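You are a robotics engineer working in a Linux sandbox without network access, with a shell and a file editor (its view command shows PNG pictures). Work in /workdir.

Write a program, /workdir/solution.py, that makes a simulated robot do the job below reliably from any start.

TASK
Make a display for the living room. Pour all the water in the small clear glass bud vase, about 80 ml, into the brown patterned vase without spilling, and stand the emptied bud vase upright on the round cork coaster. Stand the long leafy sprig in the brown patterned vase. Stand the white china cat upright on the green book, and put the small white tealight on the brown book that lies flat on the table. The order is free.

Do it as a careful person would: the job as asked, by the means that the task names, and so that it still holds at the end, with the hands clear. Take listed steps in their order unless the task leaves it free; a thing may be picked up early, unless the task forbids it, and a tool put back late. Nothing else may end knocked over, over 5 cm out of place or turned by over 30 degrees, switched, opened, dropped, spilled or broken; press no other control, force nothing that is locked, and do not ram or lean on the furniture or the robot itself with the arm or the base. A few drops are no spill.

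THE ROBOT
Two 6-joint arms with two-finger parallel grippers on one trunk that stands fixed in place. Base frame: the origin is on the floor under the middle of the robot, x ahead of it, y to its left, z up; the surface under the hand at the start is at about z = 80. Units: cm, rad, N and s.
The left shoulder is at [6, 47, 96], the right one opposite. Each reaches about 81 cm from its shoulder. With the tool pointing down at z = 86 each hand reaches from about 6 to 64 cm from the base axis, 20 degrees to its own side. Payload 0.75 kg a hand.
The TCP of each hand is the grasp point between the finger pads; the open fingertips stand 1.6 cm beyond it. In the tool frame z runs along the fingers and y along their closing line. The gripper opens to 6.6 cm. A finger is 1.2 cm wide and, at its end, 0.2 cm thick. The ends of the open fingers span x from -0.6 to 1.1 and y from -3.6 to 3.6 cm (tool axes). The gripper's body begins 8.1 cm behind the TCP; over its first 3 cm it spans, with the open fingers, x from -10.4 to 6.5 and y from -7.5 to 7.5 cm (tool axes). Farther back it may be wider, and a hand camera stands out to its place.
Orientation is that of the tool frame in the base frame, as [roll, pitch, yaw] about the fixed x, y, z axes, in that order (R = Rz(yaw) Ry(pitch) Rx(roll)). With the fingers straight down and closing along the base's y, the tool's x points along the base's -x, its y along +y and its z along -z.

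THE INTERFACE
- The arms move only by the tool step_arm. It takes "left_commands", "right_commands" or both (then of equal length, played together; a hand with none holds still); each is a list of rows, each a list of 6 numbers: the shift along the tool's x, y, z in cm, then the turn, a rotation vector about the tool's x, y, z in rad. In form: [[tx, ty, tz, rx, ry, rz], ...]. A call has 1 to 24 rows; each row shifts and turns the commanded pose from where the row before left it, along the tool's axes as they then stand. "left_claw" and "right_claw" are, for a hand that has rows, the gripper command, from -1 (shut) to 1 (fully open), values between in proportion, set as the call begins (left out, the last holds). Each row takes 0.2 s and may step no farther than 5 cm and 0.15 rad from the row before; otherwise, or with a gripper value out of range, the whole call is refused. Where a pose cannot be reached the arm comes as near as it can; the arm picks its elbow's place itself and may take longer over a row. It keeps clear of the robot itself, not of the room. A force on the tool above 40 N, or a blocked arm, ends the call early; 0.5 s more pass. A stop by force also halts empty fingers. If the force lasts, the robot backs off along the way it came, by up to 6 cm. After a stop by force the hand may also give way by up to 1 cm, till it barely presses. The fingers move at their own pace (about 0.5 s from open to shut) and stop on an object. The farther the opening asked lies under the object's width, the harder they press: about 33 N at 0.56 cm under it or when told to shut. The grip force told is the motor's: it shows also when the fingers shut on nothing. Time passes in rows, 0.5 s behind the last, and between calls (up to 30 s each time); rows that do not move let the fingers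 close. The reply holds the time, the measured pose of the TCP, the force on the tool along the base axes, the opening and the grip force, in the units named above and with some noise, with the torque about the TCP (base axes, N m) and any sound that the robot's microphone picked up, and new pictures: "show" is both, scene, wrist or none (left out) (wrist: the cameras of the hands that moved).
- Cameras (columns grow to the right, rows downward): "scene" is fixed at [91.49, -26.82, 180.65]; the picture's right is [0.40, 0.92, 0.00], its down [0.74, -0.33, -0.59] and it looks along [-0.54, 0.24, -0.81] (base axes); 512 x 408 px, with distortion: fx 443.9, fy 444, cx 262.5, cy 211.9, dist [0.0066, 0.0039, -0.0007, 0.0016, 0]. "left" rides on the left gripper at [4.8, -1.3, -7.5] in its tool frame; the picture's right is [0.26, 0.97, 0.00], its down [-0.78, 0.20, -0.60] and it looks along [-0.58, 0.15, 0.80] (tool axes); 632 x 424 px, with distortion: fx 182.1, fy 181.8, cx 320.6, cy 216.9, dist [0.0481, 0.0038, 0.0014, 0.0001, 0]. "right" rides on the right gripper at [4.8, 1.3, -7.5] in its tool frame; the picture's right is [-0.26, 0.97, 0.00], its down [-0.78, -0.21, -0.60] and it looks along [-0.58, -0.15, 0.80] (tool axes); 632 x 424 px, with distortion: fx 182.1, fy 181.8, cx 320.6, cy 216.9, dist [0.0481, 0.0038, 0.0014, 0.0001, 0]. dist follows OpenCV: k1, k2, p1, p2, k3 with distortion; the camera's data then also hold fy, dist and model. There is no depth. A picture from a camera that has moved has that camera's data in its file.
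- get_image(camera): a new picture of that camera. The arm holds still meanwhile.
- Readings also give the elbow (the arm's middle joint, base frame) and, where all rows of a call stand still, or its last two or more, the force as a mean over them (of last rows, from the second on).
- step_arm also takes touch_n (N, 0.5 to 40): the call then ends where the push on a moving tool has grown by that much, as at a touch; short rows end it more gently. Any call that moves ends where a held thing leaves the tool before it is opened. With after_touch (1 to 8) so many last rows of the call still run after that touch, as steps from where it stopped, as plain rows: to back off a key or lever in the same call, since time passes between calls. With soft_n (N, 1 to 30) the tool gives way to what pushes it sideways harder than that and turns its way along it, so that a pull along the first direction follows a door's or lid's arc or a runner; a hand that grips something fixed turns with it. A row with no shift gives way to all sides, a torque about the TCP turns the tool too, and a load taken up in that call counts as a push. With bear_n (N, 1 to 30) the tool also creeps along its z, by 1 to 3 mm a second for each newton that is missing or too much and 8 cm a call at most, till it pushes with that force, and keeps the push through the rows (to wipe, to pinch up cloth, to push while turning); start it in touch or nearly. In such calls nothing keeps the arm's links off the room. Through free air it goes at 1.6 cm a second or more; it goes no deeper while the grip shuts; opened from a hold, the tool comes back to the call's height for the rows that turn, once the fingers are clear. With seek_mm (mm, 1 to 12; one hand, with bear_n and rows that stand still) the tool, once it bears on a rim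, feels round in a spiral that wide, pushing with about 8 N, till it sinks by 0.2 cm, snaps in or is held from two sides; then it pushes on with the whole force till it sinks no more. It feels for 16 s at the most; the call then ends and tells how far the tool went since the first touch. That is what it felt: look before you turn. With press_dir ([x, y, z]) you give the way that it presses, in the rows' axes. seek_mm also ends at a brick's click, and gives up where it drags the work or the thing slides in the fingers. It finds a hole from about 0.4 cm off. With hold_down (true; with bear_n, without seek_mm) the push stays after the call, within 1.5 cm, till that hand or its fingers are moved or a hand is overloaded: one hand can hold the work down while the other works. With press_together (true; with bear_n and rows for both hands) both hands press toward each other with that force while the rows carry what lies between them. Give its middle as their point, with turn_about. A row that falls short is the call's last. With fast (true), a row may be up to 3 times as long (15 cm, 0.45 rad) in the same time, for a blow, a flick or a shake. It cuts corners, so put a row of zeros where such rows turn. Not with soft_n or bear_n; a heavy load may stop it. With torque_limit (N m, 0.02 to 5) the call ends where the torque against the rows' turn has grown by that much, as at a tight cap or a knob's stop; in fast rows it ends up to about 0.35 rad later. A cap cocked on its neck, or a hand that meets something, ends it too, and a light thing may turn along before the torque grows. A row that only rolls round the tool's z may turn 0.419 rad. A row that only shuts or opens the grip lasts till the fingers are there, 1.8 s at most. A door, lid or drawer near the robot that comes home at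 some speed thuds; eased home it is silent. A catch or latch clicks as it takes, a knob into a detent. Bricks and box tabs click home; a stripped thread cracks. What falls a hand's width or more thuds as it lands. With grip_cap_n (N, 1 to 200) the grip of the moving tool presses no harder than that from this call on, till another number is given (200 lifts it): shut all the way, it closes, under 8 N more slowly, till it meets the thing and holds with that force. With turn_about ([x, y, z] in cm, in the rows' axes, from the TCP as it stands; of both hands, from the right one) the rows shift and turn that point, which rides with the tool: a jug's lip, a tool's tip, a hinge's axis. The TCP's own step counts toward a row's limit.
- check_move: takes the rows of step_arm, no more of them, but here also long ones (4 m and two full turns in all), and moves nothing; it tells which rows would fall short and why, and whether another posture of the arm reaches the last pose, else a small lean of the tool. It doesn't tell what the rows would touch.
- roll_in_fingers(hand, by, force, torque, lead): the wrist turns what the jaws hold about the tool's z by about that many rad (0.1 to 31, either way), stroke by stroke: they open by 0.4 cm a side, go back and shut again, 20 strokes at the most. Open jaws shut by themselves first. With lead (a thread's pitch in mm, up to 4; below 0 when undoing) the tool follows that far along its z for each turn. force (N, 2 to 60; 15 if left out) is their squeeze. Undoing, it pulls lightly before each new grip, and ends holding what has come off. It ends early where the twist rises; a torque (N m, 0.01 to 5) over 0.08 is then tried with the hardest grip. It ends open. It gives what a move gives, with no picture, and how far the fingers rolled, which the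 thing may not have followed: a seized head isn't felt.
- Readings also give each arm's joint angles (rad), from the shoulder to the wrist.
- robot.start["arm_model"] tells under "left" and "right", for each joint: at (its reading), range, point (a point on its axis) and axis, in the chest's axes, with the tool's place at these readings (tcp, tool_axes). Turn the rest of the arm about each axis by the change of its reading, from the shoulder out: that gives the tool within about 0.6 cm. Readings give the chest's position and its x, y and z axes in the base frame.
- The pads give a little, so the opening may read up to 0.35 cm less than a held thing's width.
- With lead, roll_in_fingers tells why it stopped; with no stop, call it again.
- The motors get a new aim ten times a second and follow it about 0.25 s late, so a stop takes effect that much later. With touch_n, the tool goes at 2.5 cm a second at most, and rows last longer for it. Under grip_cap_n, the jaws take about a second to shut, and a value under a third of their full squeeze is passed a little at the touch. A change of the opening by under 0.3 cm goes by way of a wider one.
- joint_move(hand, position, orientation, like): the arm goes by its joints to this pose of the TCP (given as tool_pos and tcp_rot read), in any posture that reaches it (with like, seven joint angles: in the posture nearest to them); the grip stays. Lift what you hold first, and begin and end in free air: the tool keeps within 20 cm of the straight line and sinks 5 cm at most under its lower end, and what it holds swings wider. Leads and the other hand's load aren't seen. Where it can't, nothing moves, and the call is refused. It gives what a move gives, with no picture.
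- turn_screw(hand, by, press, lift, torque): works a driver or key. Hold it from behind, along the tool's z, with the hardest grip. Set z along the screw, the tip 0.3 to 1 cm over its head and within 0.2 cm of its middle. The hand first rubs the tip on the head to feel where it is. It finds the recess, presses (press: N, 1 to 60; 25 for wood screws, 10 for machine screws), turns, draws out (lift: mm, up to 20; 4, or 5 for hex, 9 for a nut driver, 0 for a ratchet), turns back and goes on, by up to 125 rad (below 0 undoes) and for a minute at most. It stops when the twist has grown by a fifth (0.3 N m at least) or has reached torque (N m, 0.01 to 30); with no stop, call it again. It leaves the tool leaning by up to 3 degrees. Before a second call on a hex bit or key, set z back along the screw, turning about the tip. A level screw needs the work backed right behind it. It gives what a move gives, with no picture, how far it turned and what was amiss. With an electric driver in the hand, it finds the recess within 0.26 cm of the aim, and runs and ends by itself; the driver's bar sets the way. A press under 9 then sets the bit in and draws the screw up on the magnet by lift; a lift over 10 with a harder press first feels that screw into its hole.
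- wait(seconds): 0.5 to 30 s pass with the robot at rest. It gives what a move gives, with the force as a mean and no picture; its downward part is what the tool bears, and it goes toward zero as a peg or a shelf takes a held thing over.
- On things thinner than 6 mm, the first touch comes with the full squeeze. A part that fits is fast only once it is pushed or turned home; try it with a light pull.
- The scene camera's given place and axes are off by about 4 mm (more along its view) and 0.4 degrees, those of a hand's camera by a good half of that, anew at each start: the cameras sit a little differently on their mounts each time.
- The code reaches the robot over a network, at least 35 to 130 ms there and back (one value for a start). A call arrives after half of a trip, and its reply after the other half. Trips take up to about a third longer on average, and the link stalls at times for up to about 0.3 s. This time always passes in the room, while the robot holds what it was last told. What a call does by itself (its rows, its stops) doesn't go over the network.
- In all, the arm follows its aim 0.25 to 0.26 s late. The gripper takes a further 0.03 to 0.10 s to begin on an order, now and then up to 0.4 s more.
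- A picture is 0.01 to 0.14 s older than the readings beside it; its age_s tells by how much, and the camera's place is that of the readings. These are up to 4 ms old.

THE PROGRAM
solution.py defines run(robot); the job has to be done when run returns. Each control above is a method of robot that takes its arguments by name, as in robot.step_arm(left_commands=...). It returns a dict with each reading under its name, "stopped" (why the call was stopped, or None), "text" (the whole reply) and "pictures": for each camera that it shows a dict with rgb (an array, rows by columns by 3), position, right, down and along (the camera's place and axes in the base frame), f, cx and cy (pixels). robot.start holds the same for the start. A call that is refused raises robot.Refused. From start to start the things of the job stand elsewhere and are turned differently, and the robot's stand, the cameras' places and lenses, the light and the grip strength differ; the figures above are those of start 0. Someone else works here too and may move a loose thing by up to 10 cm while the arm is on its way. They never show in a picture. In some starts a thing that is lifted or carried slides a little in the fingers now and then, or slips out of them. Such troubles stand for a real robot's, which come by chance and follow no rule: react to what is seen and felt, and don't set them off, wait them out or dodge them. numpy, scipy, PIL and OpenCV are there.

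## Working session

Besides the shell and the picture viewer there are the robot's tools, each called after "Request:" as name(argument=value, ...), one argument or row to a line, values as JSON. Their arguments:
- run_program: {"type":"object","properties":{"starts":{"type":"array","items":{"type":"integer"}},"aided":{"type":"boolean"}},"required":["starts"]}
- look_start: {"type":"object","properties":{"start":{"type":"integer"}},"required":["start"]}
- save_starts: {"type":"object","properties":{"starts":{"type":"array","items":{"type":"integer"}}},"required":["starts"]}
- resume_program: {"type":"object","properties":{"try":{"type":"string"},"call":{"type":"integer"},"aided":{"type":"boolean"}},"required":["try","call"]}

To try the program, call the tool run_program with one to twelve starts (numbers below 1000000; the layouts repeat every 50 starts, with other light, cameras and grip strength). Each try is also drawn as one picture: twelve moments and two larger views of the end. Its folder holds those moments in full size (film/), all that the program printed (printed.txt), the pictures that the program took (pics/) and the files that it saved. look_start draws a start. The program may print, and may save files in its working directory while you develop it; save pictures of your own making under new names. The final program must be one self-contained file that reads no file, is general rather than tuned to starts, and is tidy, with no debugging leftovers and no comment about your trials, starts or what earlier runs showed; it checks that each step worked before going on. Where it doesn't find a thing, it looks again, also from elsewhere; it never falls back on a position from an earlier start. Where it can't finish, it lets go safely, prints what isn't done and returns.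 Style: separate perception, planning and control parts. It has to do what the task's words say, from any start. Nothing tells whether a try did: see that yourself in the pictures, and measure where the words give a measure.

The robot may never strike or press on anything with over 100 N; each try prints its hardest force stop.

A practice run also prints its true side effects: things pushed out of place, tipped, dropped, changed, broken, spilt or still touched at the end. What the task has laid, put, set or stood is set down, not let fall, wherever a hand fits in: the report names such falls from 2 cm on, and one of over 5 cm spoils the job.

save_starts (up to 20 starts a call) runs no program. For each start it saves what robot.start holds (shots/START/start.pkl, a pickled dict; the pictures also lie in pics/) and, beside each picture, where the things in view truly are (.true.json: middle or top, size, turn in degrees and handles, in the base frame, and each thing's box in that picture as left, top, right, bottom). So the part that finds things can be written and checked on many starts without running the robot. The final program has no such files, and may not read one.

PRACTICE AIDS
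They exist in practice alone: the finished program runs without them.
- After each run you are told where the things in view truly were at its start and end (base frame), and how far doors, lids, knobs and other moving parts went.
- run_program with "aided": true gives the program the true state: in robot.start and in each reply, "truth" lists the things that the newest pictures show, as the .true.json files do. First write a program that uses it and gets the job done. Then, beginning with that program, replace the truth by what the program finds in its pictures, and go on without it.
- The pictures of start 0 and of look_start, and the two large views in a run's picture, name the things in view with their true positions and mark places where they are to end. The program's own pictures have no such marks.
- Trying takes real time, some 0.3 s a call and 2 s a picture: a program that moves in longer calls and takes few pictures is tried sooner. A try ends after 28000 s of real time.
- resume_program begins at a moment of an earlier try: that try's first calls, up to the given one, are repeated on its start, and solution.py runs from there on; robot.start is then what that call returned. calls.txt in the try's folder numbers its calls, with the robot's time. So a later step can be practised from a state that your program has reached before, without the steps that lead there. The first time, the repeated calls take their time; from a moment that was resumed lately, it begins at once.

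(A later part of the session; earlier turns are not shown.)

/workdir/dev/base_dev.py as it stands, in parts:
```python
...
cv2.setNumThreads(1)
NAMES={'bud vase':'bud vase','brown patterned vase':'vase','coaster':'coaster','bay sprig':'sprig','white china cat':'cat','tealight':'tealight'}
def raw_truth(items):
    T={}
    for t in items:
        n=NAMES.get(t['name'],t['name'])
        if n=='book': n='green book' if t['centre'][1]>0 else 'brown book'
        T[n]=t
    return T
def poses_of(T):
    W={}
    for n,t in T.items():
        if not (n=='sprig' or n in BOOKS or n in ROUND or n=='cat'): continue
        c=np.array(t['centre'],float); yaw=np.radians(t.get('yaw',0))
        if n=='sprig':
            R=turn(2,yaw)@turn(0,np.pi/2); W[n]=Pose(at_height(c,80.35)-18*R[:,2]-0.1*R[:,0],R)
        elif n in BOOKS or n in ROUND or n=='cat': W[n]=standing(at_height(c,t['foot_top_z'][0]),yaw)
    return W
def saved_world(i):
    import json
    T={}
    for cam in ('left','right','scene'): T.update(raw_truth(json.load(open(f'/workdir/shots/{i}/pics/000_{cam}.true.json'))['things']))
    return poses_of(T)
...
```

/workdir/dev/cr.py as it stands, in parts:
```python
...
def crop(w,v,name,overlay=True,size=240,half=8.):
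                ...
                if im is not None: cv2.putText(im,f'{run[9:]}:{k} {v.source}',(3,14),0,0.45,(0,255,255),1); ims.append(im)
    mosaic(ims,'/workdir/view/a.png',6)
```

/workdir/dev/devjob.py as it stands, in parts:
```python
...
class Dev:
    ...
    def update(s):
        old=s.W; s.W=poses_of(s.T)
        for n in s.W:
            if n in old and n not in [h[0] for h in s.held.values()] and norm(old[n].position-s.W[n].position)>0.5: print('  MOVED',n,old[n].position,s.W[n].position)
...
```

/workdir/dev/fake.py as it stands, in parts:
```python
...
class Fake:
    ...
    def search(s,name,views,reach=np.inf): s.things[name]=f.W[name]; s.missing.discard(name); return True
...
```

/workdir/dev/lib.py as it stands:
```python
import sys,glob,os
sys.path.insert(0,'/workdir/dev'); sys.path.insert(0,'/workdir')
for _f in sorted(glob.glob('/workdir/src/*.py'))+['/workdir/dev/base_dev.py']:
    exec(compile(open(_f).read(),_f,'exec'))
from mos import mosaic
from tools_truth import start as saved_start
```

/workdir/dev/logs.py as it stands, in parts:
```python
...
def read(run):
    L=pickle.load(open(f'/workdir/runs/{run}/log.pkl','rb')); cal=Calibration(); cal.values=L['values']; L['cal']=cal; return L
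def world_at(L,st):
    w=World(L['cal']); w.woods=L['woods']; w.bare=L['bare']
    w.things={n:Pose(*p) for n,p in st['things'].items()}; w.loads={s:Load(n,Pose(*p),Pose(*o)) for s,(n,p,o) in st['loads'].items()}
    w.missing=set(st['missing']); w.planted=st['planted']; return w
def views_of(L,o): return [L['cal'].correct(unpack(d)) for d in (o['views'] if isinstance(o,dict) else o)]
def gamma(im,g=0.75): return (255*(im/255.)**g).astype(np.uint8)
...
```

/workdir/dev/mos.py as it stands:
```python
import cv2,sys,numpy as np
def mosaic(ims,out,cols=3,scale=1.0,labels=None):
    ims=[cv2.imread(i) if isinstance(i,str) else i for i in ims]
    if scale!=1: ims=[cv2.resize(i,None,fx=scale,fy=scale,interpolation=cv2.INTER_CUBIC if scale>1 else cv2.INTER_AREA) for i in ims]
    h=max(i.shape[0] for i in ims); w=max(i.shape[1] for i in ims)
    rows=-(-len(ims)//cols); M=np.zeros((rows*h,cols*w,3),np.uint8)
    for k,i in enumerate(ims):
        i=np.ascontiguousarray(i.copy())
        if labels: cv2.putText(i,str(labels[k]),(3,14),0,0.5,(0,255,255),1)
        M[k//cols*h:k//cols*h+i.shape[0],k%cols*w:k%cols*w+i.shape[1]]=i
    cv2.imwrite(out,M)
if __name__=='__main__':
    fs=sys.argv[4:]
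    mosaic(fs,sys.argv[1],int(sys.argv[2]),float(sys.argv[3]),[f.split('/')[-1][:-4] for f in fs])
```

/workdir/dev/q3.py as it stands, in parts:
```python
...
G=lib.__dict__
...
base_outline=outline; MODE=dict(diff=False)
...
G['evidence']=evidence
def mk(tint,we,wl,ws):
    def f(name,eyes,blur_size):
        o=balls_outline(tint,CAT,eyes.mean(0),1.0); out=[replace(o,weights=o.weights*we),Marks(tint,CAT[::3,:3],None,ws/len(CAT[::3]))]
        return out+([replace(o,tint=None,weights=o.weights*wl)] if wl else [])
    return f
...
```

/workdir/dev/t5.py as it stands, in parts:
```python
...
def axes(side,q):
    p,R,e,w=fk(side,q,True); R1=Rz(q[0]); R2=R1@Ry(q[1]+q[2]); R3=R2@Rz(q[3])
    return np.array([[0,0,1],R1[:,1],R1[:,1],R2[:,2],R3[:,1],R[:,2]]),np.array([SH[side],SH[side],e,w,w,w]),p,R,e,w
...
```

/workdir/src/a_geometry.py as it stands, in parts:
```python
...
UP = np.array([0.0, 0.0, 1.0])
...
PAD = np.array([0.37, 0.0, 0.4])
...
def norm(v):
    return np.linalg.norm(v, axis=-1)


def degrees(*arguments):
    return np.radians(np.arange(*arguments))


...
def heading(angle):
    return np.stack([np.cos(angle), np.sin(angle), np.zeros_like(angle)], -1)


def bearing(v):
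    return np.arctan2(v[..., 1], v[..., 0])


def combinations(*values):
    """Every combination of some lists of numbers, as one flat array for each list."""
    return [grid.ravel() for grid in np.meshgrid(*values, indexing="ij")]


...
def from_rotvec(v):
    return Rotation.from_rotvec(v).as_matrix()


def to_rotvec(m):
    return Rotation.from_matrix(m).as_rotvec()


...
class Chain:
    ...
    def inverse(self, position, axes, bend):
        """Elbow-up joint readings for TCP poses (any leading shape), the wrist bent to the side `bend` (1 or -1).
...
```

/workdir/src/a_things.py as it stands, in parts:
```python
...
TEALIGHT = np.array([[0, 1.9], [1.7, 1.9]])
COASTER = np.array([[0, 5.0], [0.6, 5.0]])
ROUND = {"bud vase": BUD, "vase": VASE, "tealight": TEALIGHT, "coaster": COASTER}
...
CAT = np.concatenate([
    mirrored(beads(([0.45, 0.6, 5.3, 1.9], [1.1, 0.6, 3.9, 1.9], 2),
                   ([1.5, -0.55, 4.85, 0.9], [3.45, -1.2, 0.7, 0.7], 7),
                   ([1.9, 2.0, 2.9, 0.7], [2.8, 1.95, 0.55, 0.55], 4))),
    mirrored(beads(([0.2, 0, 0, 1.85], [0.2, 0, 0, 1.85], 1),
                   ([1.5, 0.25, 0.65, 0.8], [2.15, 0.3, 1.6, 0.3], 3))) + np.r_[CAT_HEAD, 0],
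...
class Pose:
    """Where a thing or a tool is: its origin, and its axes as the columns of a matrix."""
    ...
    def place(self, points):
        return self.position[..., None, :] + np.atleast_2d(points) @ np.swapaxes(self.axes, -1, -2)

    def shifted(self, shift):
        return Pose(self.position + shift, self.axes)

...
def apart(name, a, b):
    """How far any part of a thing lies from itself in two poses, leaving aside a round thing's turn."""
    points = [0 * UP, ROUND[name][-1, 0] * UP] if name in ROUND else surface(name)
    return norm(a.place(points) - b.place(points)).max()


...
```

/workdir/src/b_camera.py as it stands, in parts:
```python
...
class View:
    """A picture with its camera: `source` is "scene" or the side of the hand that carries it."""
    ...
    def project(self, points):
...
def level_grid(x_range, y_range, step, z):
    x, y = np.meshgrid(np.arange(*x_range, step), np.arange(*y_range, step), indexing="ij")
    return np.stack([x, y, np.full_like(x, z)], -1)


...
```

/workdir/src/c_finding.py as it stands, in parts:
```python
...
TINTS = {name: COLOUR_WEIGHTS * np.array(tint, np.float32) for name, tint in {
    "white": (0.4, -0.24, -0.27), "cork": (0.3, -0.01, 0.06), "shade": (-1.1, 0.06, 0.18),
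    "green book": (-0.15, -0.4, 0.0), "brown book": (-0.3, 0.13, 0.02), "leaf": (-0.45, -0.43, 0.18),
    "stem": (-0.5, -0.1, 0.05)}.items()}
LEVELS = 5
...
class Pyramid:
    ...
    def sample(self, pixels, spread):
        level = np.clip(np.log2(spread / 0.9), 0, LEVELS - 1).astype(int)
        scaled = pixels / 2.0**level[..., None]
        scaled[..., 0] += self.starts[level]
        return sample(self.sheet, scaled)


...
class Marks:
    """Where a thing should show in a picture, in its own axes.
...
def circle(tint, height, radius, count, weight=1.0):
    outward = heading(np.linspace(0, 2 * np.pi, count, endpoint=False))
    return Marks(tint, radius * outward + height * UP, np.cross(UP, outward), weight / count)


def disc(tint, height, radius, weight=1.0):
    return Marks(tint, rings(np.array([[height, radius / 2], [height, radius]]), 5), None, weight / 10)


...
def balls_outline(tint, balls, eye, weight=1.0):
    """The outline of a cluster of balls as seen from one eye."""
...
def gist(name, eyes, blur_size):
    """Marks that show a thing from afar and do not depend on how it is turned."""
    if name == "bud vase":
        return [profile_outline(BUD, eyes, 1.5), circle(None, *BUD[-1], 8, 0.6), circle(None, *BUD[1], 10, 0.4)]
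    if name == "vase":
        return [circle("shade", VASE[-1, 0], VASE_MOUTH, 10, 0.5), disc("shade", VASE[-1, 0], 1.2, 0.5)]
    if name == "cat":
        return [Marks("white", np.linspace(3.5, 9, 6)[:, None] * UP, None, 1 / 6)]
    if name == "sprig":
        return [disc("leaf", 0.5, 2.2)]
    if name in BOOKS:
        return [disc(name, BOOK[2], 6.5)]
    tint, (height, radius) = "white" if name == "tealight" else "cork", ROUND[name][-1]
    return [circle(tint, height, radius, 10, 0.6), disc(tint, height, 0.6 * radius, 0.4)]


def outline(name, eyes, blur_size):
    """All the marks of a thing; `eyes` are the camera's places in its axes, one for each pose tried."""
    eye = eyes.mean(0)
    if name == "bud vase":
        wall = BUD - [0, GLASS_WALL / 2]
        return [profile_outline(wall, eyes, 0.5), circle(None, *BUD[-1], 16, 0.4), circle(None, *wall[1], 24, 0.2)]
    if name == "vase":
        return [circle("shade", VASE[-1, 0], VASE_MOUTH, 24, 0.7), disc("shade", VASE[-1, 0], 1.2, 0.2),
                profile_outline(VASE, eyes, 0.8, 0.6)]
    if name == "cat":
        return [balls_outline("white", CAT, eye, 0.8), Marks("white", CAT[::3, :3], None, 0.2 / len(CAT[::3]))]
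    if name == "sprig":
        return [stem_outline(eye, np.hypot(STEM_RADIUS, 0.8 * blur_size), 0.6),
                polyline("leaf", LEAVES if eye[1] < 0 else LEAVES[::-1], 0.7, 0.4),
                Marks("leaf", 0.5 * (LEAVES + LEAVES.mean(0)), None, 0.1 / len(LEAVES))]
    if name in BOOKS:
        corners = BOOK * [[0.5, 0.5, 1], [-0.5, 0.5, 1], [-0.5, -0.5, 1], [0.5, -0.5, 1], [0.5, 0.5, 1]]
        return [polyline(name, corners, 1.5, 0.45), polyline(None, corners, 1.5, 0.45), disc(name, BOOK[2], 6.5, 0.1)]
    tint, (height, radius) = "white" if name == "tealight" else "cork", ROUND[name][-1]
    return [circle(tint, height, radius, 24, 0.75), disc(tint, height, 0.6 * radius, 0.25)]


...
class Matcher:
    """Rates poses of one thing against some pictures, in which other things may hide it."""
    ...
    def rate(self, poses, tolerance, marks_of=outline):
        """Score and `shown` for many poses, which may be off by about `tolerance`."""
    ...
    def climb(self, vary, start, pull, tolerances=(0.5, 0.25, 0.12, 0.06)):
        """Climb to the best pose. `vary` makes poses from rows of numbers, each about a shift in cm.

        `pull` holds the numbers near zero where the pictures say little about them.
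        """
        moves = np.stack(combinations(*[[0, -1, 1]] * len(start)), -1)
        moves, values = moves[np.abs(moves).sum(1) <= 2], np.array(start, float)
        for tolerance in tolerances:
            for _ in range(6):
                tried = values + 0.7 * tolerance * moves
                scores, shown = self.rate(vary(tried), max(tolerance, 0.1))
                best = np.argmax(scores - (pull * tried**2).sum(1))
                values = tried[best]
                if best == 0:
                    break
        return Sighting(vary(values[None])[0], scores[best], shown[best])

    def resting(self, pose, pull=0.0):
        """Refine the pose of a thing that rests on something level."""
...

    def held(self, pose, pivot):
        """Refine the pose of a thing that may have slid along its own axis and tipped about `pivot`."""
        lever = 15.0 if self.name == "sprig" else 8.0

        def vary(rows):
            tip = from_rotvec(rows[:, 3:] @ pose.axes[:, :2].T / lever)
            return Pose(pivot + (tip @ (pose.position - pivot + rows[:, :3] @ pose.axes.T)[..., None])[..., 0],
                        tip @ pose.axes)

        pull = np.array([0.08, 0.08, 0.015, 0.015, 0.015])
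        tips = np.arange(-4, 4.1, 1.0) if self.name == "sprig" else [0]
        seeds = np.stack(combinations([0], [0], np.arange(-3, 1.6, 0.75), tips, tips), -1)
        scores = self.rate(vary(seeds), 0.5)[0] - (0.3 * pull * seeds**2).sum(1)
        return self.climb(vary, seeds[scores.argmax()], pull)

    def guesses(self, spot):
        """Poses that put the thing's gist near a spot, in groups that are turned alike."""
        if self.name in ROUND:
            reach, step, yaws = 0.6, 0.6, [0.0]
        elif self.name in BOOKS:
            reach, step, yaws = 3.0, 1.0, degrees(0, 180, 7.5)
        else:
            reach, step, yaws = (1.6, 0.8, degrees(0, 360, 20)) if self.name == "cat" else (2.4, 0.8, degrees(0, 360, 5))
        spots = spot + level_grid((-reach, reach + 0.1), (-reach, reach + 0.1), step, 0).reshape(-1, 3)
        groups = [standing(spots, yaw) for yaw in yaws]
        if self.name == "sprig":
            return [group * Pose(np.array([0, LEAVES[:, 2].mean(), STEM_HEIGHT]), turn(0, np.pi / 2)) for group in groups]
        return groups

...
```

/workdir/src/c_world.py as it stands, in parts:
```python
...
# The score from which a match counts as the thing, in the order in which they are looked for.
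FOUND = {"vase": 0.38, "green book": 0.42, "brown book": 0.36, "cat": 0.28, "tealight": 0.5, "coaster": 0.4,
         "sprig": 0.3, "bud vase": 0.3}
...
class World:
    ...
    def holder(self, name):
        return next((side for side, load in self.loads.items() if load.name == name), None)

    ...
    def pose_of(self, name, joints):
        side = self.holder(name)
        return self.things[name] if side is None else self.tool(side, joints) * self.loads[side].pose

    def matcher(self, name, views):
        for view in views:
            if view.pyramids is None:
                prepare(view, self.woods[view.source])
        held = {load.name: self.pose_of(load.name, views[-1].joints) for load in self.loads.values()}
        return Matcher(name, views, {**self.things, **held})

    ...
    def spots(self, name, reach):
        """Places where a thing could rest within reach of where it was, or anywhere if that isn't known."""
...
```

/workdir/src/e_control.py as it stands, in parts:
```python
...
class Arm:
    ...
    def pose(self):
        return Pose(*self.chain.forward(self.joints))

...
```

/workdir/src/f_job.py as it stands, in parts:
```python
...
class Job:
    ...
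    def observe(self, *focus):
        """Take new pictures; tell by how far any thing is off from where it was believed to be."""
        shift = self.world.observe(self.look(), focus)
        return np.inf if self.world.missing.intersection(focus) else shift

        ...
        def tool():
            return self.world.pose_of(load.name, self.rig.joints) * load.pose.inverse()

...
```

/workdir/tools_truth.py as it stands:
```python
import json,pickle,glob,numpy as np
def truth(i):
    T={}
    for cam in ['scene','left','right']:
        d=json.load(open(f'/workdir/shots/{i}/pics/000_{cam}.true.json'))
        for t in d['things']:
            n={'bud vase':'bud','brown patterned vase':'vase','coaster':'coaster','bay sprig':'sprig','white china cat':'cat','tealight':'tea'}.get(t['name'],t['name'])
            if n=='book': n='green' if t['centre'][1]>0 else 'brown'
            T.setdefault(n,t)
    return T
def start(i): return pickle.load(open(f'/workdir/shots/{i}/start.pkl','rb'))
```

```bash
cd /workdir/dev; export OMP_NUM_THREADS=1 OPENBLAS_NUM_THREADS=1; python3 - <<'E'
s=open('q3.py').read()
i=s.index("V={")
s=s[:i]+'''
both=mk('china',.45,.45,.1)
G['outline']=lambda n,e,b: both(n,e,b) if n=='cat' else base_outline(n,e,b)
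rate0=Matcher.rate; Matcher.rate=lambda s,poses,tol,marks_of=G['outline']: rate0(s,poses,tol,marks_of)
rng=np.random.default_rng(0); rows={}
for run in sys.argv[1:]:
    L=read(run)
    for k,o in enumerate(L['obs']):
        if o['focus'][:1] in (('search',),('leaves',)) or k>34: continue
        w=world_at(L,o['after']); vs=views_of(L,o); T=poses_of({NAMES.get(a,a):t for a,t in o['truth'].items() if t['call']>o['n']-3})
        for n in o['focus']:
            if n=='bud vase': continue
            held=w.holder(n); p=w.pose_of(n,vs[-1].joints); m=w.matcher(n,vs)
            if held and n!='sprig': continue
            qs=[p.shifted(rng.uniform(5,9)*heading(np.array(rng.uniform(0,6.3)))) for _ in range(1)]
            for diff in (False,True):
                MODE['diff']=diff
                fit=(lambda q:m.held(q,w.tool(held,vs[-1].joints).place(PAD)[0])) if held else (lambda q:m.resting(q,0.08))
                here=fit(p); aw=[fit(q) for q in qs]
                err=norm((here.pose.position-T[n].position)[:2]) if n in T and not held else np.nan
                if here.shown>0.3: rows.setdefault((n,bool(held),diff),[]).append((here.score,max([a.score for a in aw if apart(n,a.pose,p)>4]+[0]),err))
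for k,v in sorted(rows.items()): v=np.array(v); print(k,len(v),'present',np.percentile(v[:,0],[0,10,50]),'wrong',np.percentile(v[:,1],[50,90,100]),'err',np.nanpercentile(v[:,2],[50,90]) if not k[1] else '')
'''
open('q4.py','w').write(s)
E
(python3 q4.py 012_start{0,2,3,5,7,10} > /tmp/o1 &  python3 q4.py 012_start{13,19,24,28,32,36} > /tmp/o2; wait); cat /tmp/o1 /tmp/o2
```

```text
('brown book', False, False) 6 present [0.41 0.42 0.44] wrong [0.09 0.16 0.21] err [0.41 0.67]
('brown book', False, True) 6 present [0.4  0.4  0.41] wrong [0.07 0.16 0.2 ] err [0.43 0.69]
('cat', False, False) 43 present [0.23 0.25 0.32] wrong [0.04 0.1  0.14] err [0.46 0.83]
('cat', False, True) 43 present [0.31 0.34 0.39] wrong [0.04 0.09 0.12] err [0.42 0.83]
('coaster', False, False) 6 present [0.29 0.29 0.31] wrong [0.   0.02 0.04] err [0.51 1.03]
('coaster', False, True) 6 present [0.25 0.25 0.27] wrong [0.01 0.04 0.05] err [0.55 0.84]
('green book', False, False) 19 present [0.5  0.54 0.57] wrong [0.08 0.31 0.35] err [0.55 1.01]
('green book', False, True) 19 present [0.5  0.54 0.6 ] wrong [0.07 0.31 0.36] err [0.56 1.02]
('sprig', False, False) 16 present [0.41 0.42 0.44] wrong [0.02 0.04 0.3 ] err [0.54 0.73]
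('sprig', False, True) 16 present [0.14 0.22 0.27] wrong [0.03 0.05 0.22] err [0.57 0.84]
('sprig', True, False) 19 present [0.25 0.26 0.34] wrong [0.07 0.13 0.14] err 
('sprig', True, True) 19 present [0.24 0.27 0.31] wrong [0.08 0.13 0.14] err 
('tealight', False, False) 19 present [0.04 0.51 0.64] wrong [0.02 0.03 0.08] err [0.5  0.79]
('tealight', False, True) 19 present [0.04 0.49 0.63] wrong [0.02 0.04 0.09] err [0.45 0.82]
('vase', False, False) 27 present [0.56 0.57 0.66] wrong [0.04 0.09 0.12] err [0.47 0.78]
('vase', False, True) 27 present [0.4  0.44 0.49] wrong [0.05 0.1  0.14] err [0.53 0.73]
('brown book', False, False) 6 present [0.36 0.4  0.48] wrong [0.23 0.33 0.34] err [0.46 0.59]
('brown book', False, True) 6 present [0.3  0.34 0.44] wrong [0.2  0.27 0.28] err [0.48 0.57]
('cat', False, False) 21 present [0.29 0.3  0.43] wrong [0.03 0.06 0.08] err [0.41 0.78]
('cat', False, True) 21 present [0.37 0.37 0.43] wrong [0.03 0.06 0.07] err [0.4  0.84]
('coaster', False, False) 6 present [0.28 0.3  0.36] wrong [0.01 0.07 0.07] err [0.38 0.68]
('coaster', False, True) 6 present [0.15 0.21 0.34] wrong [0.05 0.09 0.09] err [0.42 0.58]
('green book', False, False) 6 present [0.55 0.56 0.58] wrong [0.07 0.26 0.34] err [0.31 0.61]
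('green book', False, True) 6 present [0.58 0.58 0.61] wrong [0.07 0.27 0.36] err [0.34 0.61]
('sprig', False, False) 22 present [0.38 0.39 0.43] wrong [0.02 0.22 0.25] err [0.48 0.7 ]
('sprig', False, True) 22 present [0.12 0.19 0.27] wrong [0.03 0.16 0.28] err [0.43 0.59]
('sprig', True, False) 21 present [0.21 0.24 0.33] wrong [0.08 0.12 0.23] err 
('sprig', True, True) 21 present [0.18 0.23 0.29] wrong [0.07 0.1  0.19] err 
('tealight', False, False) 18 present [0.57 0.64 0.68] wrong [0.   0.06 0.07] err [0.36 0.59]
('tealight', False, True) 18 present [0.52 0.57 0.67] wrong [0.   0.04 0.08] err [0.36 0.59]
('vase', False, False) 30 present [0.55 0.59 0.66] wrong [0.06 0.09 0.14] err [0.26 0.58]
('vase', False, True) 30 present [0.31 0.39 0.49] wrong [0.06 0.1  0.12] err [0.27 0.48]
```

```bash
cd /workdir/dev; export OMP_NUM_THREADS=1 OPENBLAS_NUM_THREADS=1; python3 - <<'E'
s=open('q3.py').read()
s=s.replace("def mk(tint,we,wl,ws):","G['TINTS']['blue']=np.array([0.03,0,-0.15],np.float32);G['TINTS']['blue2']=np.array([0.05,-0.01,-0.1],np.float32)\ndef mk(tint,we,wl,ws):").replace("Marks(tint,CAT[::3,:3]","Marks('china',CAT[::3,:3]")
i=s.index("V={"); j=s.index("\n",i)
s=s[:i]+"V={'both':(mk('china',.45,.45,.1),True),'blue':(mk('blue',.45,.45,.1),False),'blue2':(mk('blue2',.45,.45,.1),False),'blue3':(mk('blue',.55,.3,.15),False)}"+s[j:]
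open('q3.py','w').write(s)
E
(python3 q3.py 012_start{0,2,3,5,7,10} > /tmp/o1 &  python3 q3.py 012_start{13,19,24,28,32,36} > /tmp/o2; wait); cat /tmp/o1 /tmp/o2
```

```text
(np.False_, 'blue') 13 present [0.4  0.4  0.44] wrong [0.08 0.11 0.15] moved [0.11 0.24]
(np.False_, 'blue2') 13 present [0.44 0.44 0.47] wrong [0.09 0.11 0.13] moved [0.06 0.24]
(np.False_, 'blue3') 13 present [0.39 0.4  0.45] wrong [0.08 0.1  0.11] moved [0.04 0.22]
(np.False_, 'both') 13 present [0.38 0.4  0.42] wrong [0.08 0.1  0.11] moved [0.12 0.34]
(np.True_, 'blue') 38 present [0.25 0.3  0.37] wrong [0.09 0.14 0.17] moved [0.21 0.48]
(np.True_, 'blue2') 38 present [0.27 0.32 0.38] wrong [0.11 0.15 0.19] moved [0.23 0.48]
(np.True_, 'blue3') 38 present [0.27 0.31 0.37] wrong [0.1  0.16 0.19] moved [0.22 0.43]
(np.True_, 'both') 38 present [0.23 0.29 0.34] wrong [0.1  0.14 0.21] moved [0.26 0.46]
(np.False_, 'blue') 12 present [0.42 0.43 0.45] wrong [0.08 0.1  0.15] moved [0.08 0.22]
(np.False_, 'blue2') 12 present [0.46 0.48 0.49] wrong [0.09 0.11 0.16] moved [0.08 0.28]
(np.False_, 'blue3') 12 present [0.42 0.43 0.45] wrong [0.09 0.1  0.16] moved [0.08 0.15]
(np.False_, 'both') 12 present [0.4  0.41 0.45] wrong [0.08 0.12 0.13] moved [0.12 0.28]
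(np.True_, 'blue') 40 present [0.28 0.32 0.4 ] wrong [0.1  0.15 0.18] moved [0.19 0.43]
(np.True_, 'blue2') 40 present [0.29 0.34 0.43] wrong [0.11 0.18 0.2 ] moved [0.17 0.43]
(np.True_, 'blue3') 40 present [0.26 0.33 0.42] wrong [0.11 0.17 0.23] moved [0.18 0.39]
(np.True_, 'both') 40 present [0.25 0.29 0.36] wrong [0.1  0.16 0.2 ] moved [0.25 0.43]
```

```bash
cd /workdir/dev; export OMP_NUM_THREADS=1 OPENBLAS_NUM_THREADS=1; cat > q5.py <<'E'
# coaster: variants; present against best wrong place
from logs import *
import lib,glob
G=lib.__dict__
G['TINTS']['cork2']=np.array([0.06,0.01,0.09],np.float32)
def mk(tint,we,wl,ws):
    return lambda name,eyes,b:[circle(tint,0.6,5,24,we),disc(tint,0.6,3,ws)]+([circle(None,0.6,5,24,wl)] if wl else [])
V={'now':mk('cork',.75,0,.25),'c2':mk('cork2',.75,0,.25),'lines':mk('cork',.45,.45,.1),'lines2':mk('cork2',.45,.45,.1),'lines3':mk('cork2',.55,.3,.15)}
rng=np.random.default_rng(0); rows={}
rate0=Matcher.rate
for run in sys.argv[1:]:
    L=read(run)
    obs=[dict(views=L['survey'],after=L['state0'],focus=('survey',))]+L['obs']
    for k,o in enumerate(obs):
        if o['focus'][:1] in (('search',),('leaves',)) or (k%2 and 'coaster' not in o['focus']) or k>30: continue
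        w=world_at(L,o['after']); vs=views_of(L,o)
        p=w.things['coaster']; m=w.matcher('coaster',vs)
        for name,f in V.items():
            Matcher.rate=lambda s,poses,tol,marks_of=f: rate0(s,poses,tol,f if marks_of is not gist else gist)
            here=m.resting(p,0.08); sp=w.spots('coaster',np.inf if k==0 else 13.); aw=m.search(sp[norm(sp-p.position)>5]) if k==0 or k%4==0 else None
            if here.shown>0.3: rows.setdefault(('survey' if k==0 else 'focus' if 'coaster' in o['focus'] else 'other',name),[]).append((here.score,aw.score if aw and apart('coaster',aw.pose,p)>2 and aw.shown>.3 else np.nan,apart('coaster',here.pose,p)))
for k,v in sorted(rows.items()): v=np.array(v); print(k,len(v),'present',np.percentile(v[:,0],[0,10,50]),'wrong',np.nanpercentile(v[:,1],[50,90,100]),'moved',np.percentile(v[:,2],[50,100]))
E
(python3 q5.py 012_start{0,2,3,5,7,10} > /tmp/o1 2>/dev/null &  python3 q5.py 012_start{13,19,24,28,32,36} > /tmp/o2 2>/dev/null; wait); cat /tmp/o1 /tmp/o2
```

```text
('focus', 'c2') 6 present [0.26 0.27 0.29] wrong [0.16 0.16 0.16] moved [0.21 0.35]
('focus', 'lines') 6 present [0.37 0.38 0.41] wrong [0.14 0.14 0.14] moved [0.07 0.14]
('focus', 'lines2') 6 present [0.36 0.36 0.37] wrong [0.13 0.13 0.13] moved [0.11 0.27]
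('focus', 'lines3') 6 present [0.32 0.33 0.34] wrong [0.12 0.12 0.12] moved [0.16 0.31]
('focus', 'now') 6 present [0.29 0.29 0.31] wrong [0.15 0.15 0.15] moved [0.06 0.13]
('other', 'c2') 53 present [0.25 0.29 0.35] wrong [0.2  0.24 0.26] moved [0.31 0.94]
('other', 'lines') 55 present [0.37 0.42 0.48] wrong [0.16 0.23 0.25] moved [0.22 0.88]
('other', 'lines2') 55 present [0.34 0.37 0.45] wrong [0.16 0.21 0.23] moved [0.27 0.92]
('other', 'lines3') 53 present [0.31 0.35 0.41] wrong [0.15 0.2  0.22] moved [0.27 0.93]
('other', 'now') 51 present [0.27 0.32 0.35] wrong [0.14 0.26 0.33] moved [0.18 0.88]
('survey', 'c2') 6 present [0.43 0.44 0.45] wrong [0.22 0.26 0.27] moved [0.16 0.57]
('survey', 'lines') 6 present [0.62 0.63 0.66] wrong [0.22 0.24 0.24] moved [0.13 0.19]
('survey', 'lines2') 6 present [0.52 0.53 0.56] wrong [0.19 0.22 0.22] moved [0.06 0.22]
('survey', 'lines3') 6 present [0.49 0.5  0.52] wrong [0.23 0.23 0.23] moved [0.04 0.48]
('survey', 'now') 6 present [0.56 0.58 0.61] wrong [0.27 0.3  0.31] moved [0. 0.]
('focus', 'c2') 6 present [0.29 0.3  0.33] wrong [nan nan nan] moved [0.23 0.39]
('focus', 'lines') 6 present [0.39 0.4  0.44] wrong [nan nan nan] moved [0.05 0.12]
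('focus', 'lines2') 6 present [0.37 0.39 0.41] wrong [nan nan nan] moved [0.12 0.19]
('focus', 'lines3') 6 present [0.35 0.36 0.38] wrong [nan nan nan] moved [0.11 0.27]
('focus', 'now') 6 present [0.28 0.3  0.36] wrong [nan nan nan] moved [0.  0.2]
('other', 'c2') 49 present [0.2  0.32 0.36] wrong [0.17 0.26 0.3 ] moved [0.28 1.02]
('other', 'lines') 52 present [0.39 0.42 0.5 ] wrong [0.14 0.21 0.23] moved [0.17 0.59]
('other', 'lines2') 52 present [0.34 0.41 0.47] wrong [0.15 0.22 0.23] moved [0.18 0.65]
('other', 'lines3') 50 present [0.35 0.38 0.42] wrong [0.15 0.2  0.25] moved [0.23 0.92]
('other', 'now') 49 present [0.31 0.32 0.4 ] wrong [0.16 0.26 0.29] moved [0.22 0.62]
('survey', 'c2') 6 present [0.39 0.4  0.41] wrong [0.24 0.26 0.26] moved [0.15 0.36]
('survey', 'lines') 6 present [0.65 0.65 0.66] wrong [nan nan nan] moved [0.12 0.22]
('survey', 'lines2') 6 present [0.54 0.54 0.55] wrong [0.15 0.15 0.15] moved [0.08 0.12]
('survey', 'lines3') 6 present [0.48 0.48 0.5 ] wrong [0.15 0.15 0.15] moved [0.04 0.08]
('survey', 'now') 6 present [0.55 0.55 0.58] wrong [nan nan nan] moved [0. 0.]
```

```bash
cd /workdir; ls src; rm -rf src_old3; cp -r src src_old3; python3 - <<'E'
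import re
p='src/c_finding.py'; s=open(p).read()
s=s.replace('''    "white": (0.4, -0.24, -0.27), "cork": (0.3, -0.01, 0.06), "shade": (-1.1, 0.06, 0.18),
    "green book": (-0.15, -0.4, 0.0), "brown book": (-0.3, 0.13, 0.02), "leaf": (-0.45, -0.43, 0.18),
    "stem": (-0.5, -0.1, 0.05)}.items()}''','''    "white": (0.4, -0.24, -0.27), "china": (0.08, -0.2, -0.19), "paler": (0.2, -0.01, -0.1),
    "cork": (0.3, -0.01, 0.06), "shade": (-1.1, 0.06, 0.18), "leaf": (-0.45, -0.43, 0.18),
    "stem": (-0.5, -0.1, 0.05), "green book": (-0.15, -0.4, 0.0), "brown book": (-0.3, 0.13, 0.02)}.items()}''')
s=s.replace('''        return [Marks("white", np.linspace(3.5, 9, 6)[:, None] * UP, None, 1 / 6)]''','''        return [Marks("china", np.linspace(3.5, 9, 6)[:, None] * UP, None, 1 / 6)]''')
s=s.replace('''        return [balls_outline("white", CAT, eye, 0.8), Marks("white", CAT[::3, :3], None, 0.2 / len(CAT[::3]))]''',
'''        edges = balls_outline("paler", CAT, eye, 0.45)
        return [edges, replace(edges, tint=None), Marks("china", CAT[::3, :3], None, 0.1 / len(CAT[::3]))]''')
s=s.replace('''    tint, (height, radius) = "white" if name == "tealight" else "cork", ROUND[name][-1]
    return [circle(tint, height, radius, 24, 0.75), disc(tint, height, 0.6 * radius, 0.25)]''',
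'''    if name == "tealight":
        return [circle("white", *TEALIGHT[-1], 24, 0.75), disc("white", *TEALIGHT[-1] * [1, 0.6], 0.25)]
    return [circle("cork", *COASTER[-1], 24, 0.45), circle(None, *COASTER[-1], 24, 0.45),
            disc("cork", *COASTER[-1] * [1, 0.6], 0.1)]''')
i=s.index("    def held(self"); j=s.index("    def guesses")
s=s[:i]+'''    def held(self, pose, pivot):
        """Refine the pose of a thing that may have slid in the fingers and turned about `pivot`."""
        levers = np.array([15.0, 15.0] if self.name == "sprig" else [8.0, 8.0, 3.0] if self.name == "cat" else [8.0, 8.0])
        pull = np.r_[0.08, 0.08, 0.015, [0.015] * len(levers)]

        def vary(rows):
            tip = from_rotvec(rows[:, 3:] / levers @ pose.axes.T[:len(levers)])
            return Pose(pivot + (tip @ (pose.position - pivot + rows[:, :3] @ pose.axes.T)[..., None])[..., 0],
                        tip @ pose.axes)

        tips = np.arange(-4, 4.1) if self.name == "sprig" else np.arange(-2, 2.1)
        seeds = np.stack(combinations([0], [0], np.arange(-4.5, 1.6, 0.75), tips, tips, *[tips[1:-1]] * (len(levers) - 2)), -1)
        seed = seeds[(self.rate(vary(seeds), 0.5)[0] - 0.1 * (pull * seeds**2).sum(1)).argmax()]
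        kept = self.climb(vary, 0 * seed, pull)
        slid = self.climb(vary, seed, pull) if seed.any() else kept
        return slid if slid.score > kept.score + 0.03 else kept

'''+s[j:]
s=s.replace("`pull` holds the numbers near zero where","`pull` holds the numbers near their start where")
s=s.replace("best = np.argmax(scores - (pull * tried**2).sum(1))","best = np.argmax(scores - (pull * (tried - start)**2).sum(1))")
open(p,'w').write(s)
p='src/c_world.py'; s=open(p).read()
s=s.replace('"coaster": 0.4,','"coaster": 0.36,')
open(p,'w').write(s)
E
cd dev; export OMP_NUM_THREADS=1 OPENBLAS_NUM_THREADS=1; cat > h1.py <<'E'
# held fits again from logs
from logs import *
for run in sys.argv[1:]:
    L=read(run); out=[]
    for k,o in enumerate(L['obs']):
        if o['focus'][:1] in (('search',),('leaves',)): continue
        w=world_at(L,o['before']); wa=world_at(L,o['after'])
        for side,load in w.loads.items():
            if load.name not in o['focus']: continue
            vs=views_of(L,o); tool=w.tool(side,vs[-1].joints); p=tool*load.pose; t=time.process_time()
            s=w.matcher(load.name,vs).held(p,tool.place(PAD)[0]); rel=p.inverse()*s.pose; d=apart(load.name,s.pose,tool*wa.loads[side].pose)
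            out.append(f'{k}{load.name[0]} {s.score:.2f}'+(f' [off old {d:.1f} d={rel.position} r={np.degrees(to_rotvec(rel.axes)).round()} {time.process_time()-t:.1f}s]' if d>0.6 else ''))
    print(run,' | '.join(out),flush=True)
E
(python3 h1.py 012_start{0,2,3,5,7,10} > /tmp/o1 2>&1 &  python3 h1.py 012_start{13,19,24,28,32,36} > /tmp/o2 2>&1; wait); cat /tmp/o1 /tmp/o2
```

```text
a_geometry.py
a_things.py
b_camera.py
c_finding.py
c_world.py
d_planning.py
d_plans.py
e_control.py
f_job.py
012_start0 2c 0.43 | 6t 0.58 | 10b 0.41 | 11b 0.42 | 12b 0.43 | 13b 0.43 | 17s 0.24 | 18s 0.26 | 19s 0.26
012_start2 2c 0.46 | 6t 0.56 | 10b 0.35 | 11b 0.48 | 12b 0.37 | 13b 0.37 | 14b 0.49 | 15b 0.35 | 16b 0.45 | 20s 0.33 | 21s 0.34 | 22s 0.37 | 23s 0.31 | 24s 0.32 | 25s 0.29 | 29c 0.48
012_start3 2c 0.45 | 8t 0.61 | 14c 0.46 | 18b 0.47 | 19b 0.42 | 20b 0.40 | 25c 0.40 | 27b 0.40 | 31s 0.30 | 32s 0.31 | 37c 0.47
012_start5 2c 0.46 | 6t 0.69 | 12c 0.52 | 16b 0.48 | 17b 0.46 | 18b 0.43 | 23c 0.45 | 25b 0.41 | 29s 0.38 | 30s 0.48 | 37s 0.37 | 38s 0.48
012_start7 2c 0.42 | 6t 0.71 | 11c 0.43 | 15b 0.46 | 16b 0.42 | 17b 0.45 | 22c 0.36 | 24b 0.40 | 28s 0.40 | 29s 0.36 | 30s 0.35 | 31s 0.37 | 32s 0.35 | 36c 0.40
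012_start10 2c 0.33 [off old 1.9 d=[-0.15 -0.72 -1.01] r=[-5.  1. -0.] 0.6s] | 3c 0.33 [off old 2.0 d=[-1.21  0.58 -1.01] r=[ 3.  6. -2.] 0.6s] | 4c 0.34 [off old 2.0 d=[-1.27  0.49 -1.  ] r=[ 2.  6. -0.] 0.5s] | 5c 0.34 [off old 2.0 d=[-1.27  0.49 -1.  ] r=[2. 6. 0.] 0.6s] | 6c 0.34 [off old 2.1 d=[-1.35  0.57 -1.02] r=[ 3.  6. -2.] 0.5s] | 7c 0.34 [off old 2.0 d=[-1.2   0.69 -0.97] r=[ 3.  6. -1.] 0.6s] | 8c 0.53 | 9c 0.51 | 14c 0.40 [off old 0.6 d=[-0.16  0.14 -0.02] r=[ 1.  1. -3.] 0.4s] | 18t 0.61 | 22b 0.39 | 23b 0.47 | 24b 0.36 | 25b 0.33 | 30s 0.49 | 35s 0.41 | 36s 0.31 | 37s 0.34 | 38s 0.33 | 39s 0.32
012_start13 2c 0.46 | 6t 0.66 | 10b 0.48 | 11b 0.45 | 12b 0.44 | 13b 0.44 | 27s 0.42 | 28s 0.33 | 29s 0.34 | 30s 0.38 | 31s 0.38 | 36c 0.50
012_start19 5t 0.45 | 9b 0.51 [off old 2.9 d=[-1.26 -1.46 -3.5 ] r=[-5.  3.  0.] 0.3s] | 10b 0.52 | 11b 0.51 | 17b 0.43 | 18b 0.49 | 19b 0.43 | 22b 0.45 | 26s 0.37 | 27s 0.32 | 28s 0.34 | 29s 0.20 | 30s 0.26 | 31s 0.24
012_start24 2c 0.42 | 6t 0.58 | 10b 0.38 | 11b 0.47 | 12b 0.41 | 13b 0.44 | 14b 0.40 | 15b 0.42 | 16b 0.46 | 20s 0.25 | 21s 0.26 | 22s 0.23
012_start28 2c 0.44 | 6t 0.54 | 10b 0.46 | 11b 0.45 | 12b 0.43 | 13b 0.41 | 17s 0.37 | 18s 0.33 | 22c 0.46
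012_start32 2c 0.41 | 6t 0.61 | 10b 0.38 | 11b 0.44 | 12b 0.37 | 13b 0.43 | 17s 0.34 | 18s 0.40 | 26s 0.29 | 27s 0.28 | 28s 0.28
012_start36 2c 0.39 [off old 1.0 d=[ 0.36  0.04 -0.28] r=[ 0. -2.  0.] 0.3s] | 6t 0.56 | 10b 0.38 | 11b 0.46 | 12b 0.40 | 13b 0.43
```

```bash
cd /workdir/dev; export OMP_NUM_THREADS=1 OPENBLAS_NUM_THREADS=1; cat > h2.py <<'E'
from cr import *
ims=[]
for a in sys.argv[1:]:
    run,k=a.split(':'); L=read(run); o=L['obs'][int(k)]; w=world_at(L,o['before']); vs=views_of(L,o)
    for side,load in w.loads.items():
        tool=w.tool(side,vs[-1].joints); s=w.matcher(load.name,vs).held(tool*load.pose,tool.place(PAD)[0]); load.pose=tool.inverse()*s.pose
        print(a,s.score,'fit',s.pose.position,'pad in thing',s.pose.inverse().place(tool.place(PAD)[0]),'tilt',np.degrees(np.arccos(s.pose.axes[2,2])),'opening',vs[-1].openings[side],{k_:v for k_,v in o['truth'][{'cat':'white china cat','sprig':'bay sprig'}.get(load.name,load.name)].items() if k_ in ('centre','foot_top_z','yaw','tilt','size')}, np.degrees(bearing(s.pose.axes[:,0])))
        for v in vs:
            im=crop(w,v,load.name,half={'bud vase':14.,'sprig':22.}.get(load.name,9.),size=280)
            if im is not None: cv2.putText(im,f'{a[9:]} {v.source}',(3,14),0,0.45,(0,255,255),1); ims.append(im)
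mosaic(ims,'/workdir/view/a.png',3 if len(ims)<=9 else 6)
E
python3 h2.py 012_start10:2 012_start10:8 012_start36:2
```

```text
012_start10:2 0.3339723643076521 fit [32.36 30.68 84.18] pad in thing [[ 0.74 -0.49  9.31]] tilt 4.469535215597808 opening 4.35 {'centre': [33.4, 30.6, 89.3], 'size': [8.2, 5.1, 10.3], 'yaw': -80.0, 'tilt': 5, 'foot_top_z': [84.0, 94.7]} -80.09811259728734
012_start10:8 0.526864075422297 fit [47.34  4.74 82.34] pad in thing [[ 0.39 -0.79 10.26]] tilt 6.111416621504884 opening 4.35 {'centre': [47.6, 5.0, 87.3], 'size': [8.2, 5.1, 10.3], 'yaw': 60.0, 'tilt': 5, 'foot_top_z': [81.8, 92.9]} 61.22668099236108
012_start36:2 0.3886159649971459 fit [38.26 25.6  85.09] pad in thing [[ 0.72 -0.26  8.25]] tilt 1.6683512979543784 opening 3.85 {'centre': [38.2, 25.3, 90.1], 'size': [8.2, 5.1, 10.3], 'yaw': 110.0, 'tilt': 2, 'foot_top_z': [84.8, 95.4]} 109.74138139249906
```

View /workdir/view/a.png

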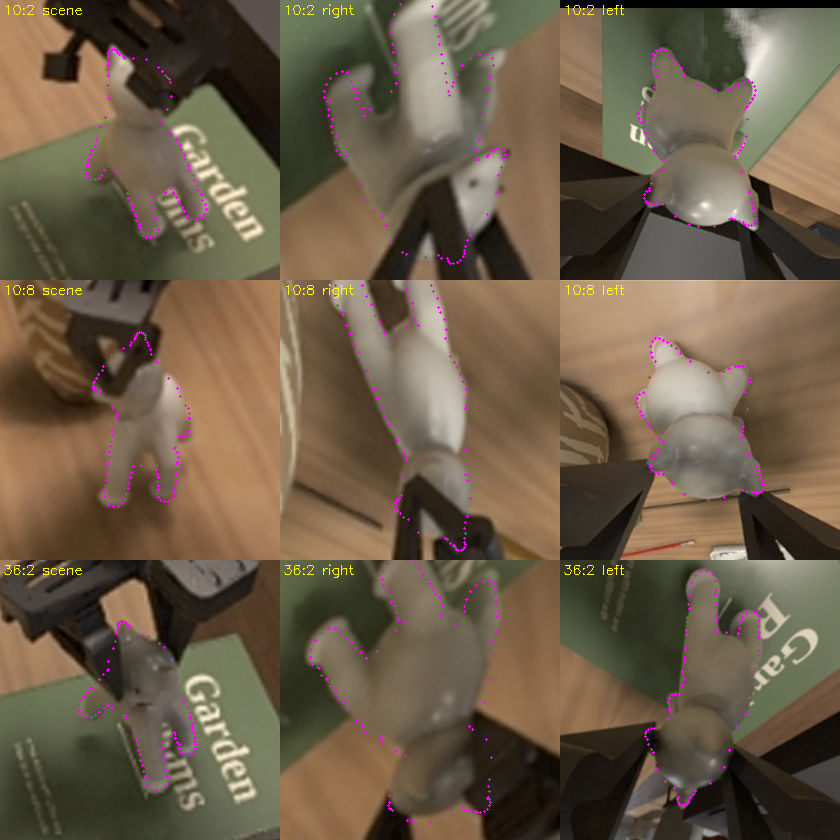

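```bash
cd /workdir; python3 - <<'E'
p='src/c_finding.py'; s=open(p).read()
i=s.index("    def held(self"); j=s.index("    def guesses")
s=s[:i]+'''    def held(self, pose, pivot):
        """Refine the pose of a thing that may have slid along its own axis and tipped about `pivot`."""
        lever, tips = (15.0, np.arange(-4, 4.1)) if self.name == "sprig" else (8.0, np.arange(-2, 2.1))

        def vary(rows):
            tip = from_rotvec(rows[:, 3:] @ pose.axes[:, :2].T / lever)
            return Pose(pivot + (tip @ (pose.position - pivot + rows[:, :3] @ pose.axes.T)[..., None])[..., 0],
                        tip @ pose.axes)

        pull = np.array([0.08, 0.08, 0.015, 0.015, 0.015])
        seeds = np.stack(combinations([0], [0], np.arange(-4.5, 1.6, 0.75), tips, tips), -1)
        seed = seeds[(self.rate(vary(seeds), 0.5)[0] - 0.1 * (pull * seeds**2).sum(1)).argmax()]
        kept = self.climb(vary, 0 * seed, pull)
        slid = self.climb(vary, seed, pull) if seed.any() else kept
        return slid if slid.score > kept.score + 0.03 else kept

'''+s[j:]
open(p,'w').write(s)
E
cd dev; export OMP_NUM_THREADS=1 OPENBLAS_NUM_THREADS=1; python3 - <<'E'
from lib import *
import json,collections
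C=collections.defaultdict(list)
for i in range(38):
    T={}
    for cam in ('left','right','scene'): T.update(raw_truth(json.load(open(f'/workdir/shots/{i}/pics/000_{cam}.true.json'))['things']))
    for n,t in T.items(): C[n].append(t['centre'][:2]+t.get('foot_top_z',[0,0])+t['size'][:2])
for n,v in C.items():
    v=np.array(v); print(n,len(v),'x',v[:,0].min(),v[:,0].max(),'y',v[:,1].min(),v[:,1].max(),'z',v[:,2].min(),v[:,3].max(),'size',v[:,4:].max(0))
print([(i,saved_world(i)['sprig'].position[:2].round().tolist(),saved_world(i)['vase'].position[:2].round().tolist()) for i in range(38) if saved_world(i)['sprig'].position[0]>62])
E
```

```text
bud vase 38 x 40.1 56.7 y -33.7 -6.8 z 80.0 95.0 size [6.9 6.9]
vase 38 x 35.4 54.1 y -14.3 10.5 z 80.0 99.0 size [9.9 9.6]
coaster 38 x 30.6 44.6 y -31.4 -6.3 z 80.0 80.6 size [10. 10.]
sprig 38 x 60.1 65.1 y -11.0 -1.0 z 79.6 81.3 size [7.1 1.2]
cat 38 x 28.9 54.4 y -1.8 19.2 z 80.0 90.3 size [8.2 5.1]
green book 38 x 33.5 38.5 y 25.2 35.3 z 80.0 82.4 size [ 2.4 15. ]
tealight 38 x 28.9 43.4 y -12.5 15.1 z 80.0 81.7 size [3.8 3.8]
brown book 38 x 33.5 38.5 y -46.8 -36.7 z 80.0 82.4 size [ 2.4 15. ]
[(5, [65.0, 12.0], [49.0, -4.0]), (6, [65.0, 12.0], [50.0, -3.0]), (16, [65.0, 7.0], [54.0, -5.0]), (17, [65.0, 7.0], [44.0, -10.0]), (23, [65.0, 12.0], [54.0, 3.0]), (34, [65.0, 12.0], [50.0, -3.0]), (36, [65.0, 7.0], [53.0, -12.0])]
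```

```bash
cd /workdir/dev; export OMP_NUM_THREADS=1 OPENBLAS_NUM_THREADS=1; python3 - <<'E'
from logs import *
ims=[]
for i in (5,16,17,23,34,36):
    s=saved_start(i); v=View('scene',s['pictures']['scene'],s)
    g=level_grid((35,85),(-45,45),0.125,80.3); im=gamma(sample(v.rgb,v.project(g)))[::-1,::-1].copy()
    for x in range(40,85,10): cv2.putText(im,str(x),(2,int((85-x)*8)),0,0.4,(255,255,0),1); im[int((85-x)*8),::4]=255
    for y in range(-40,45,10): cv2.putText(im,str(y),(int((45-y)*8),395),0,0.4,(255,255,0),1); im[::4,int((45-y)*8)]=255
    ims.append(im[...,::-1])
mosaic(ims,'/workdir/view/a.png',2,labels=[5,16,17,23,34,36])
E
```

```text
(no output)
```

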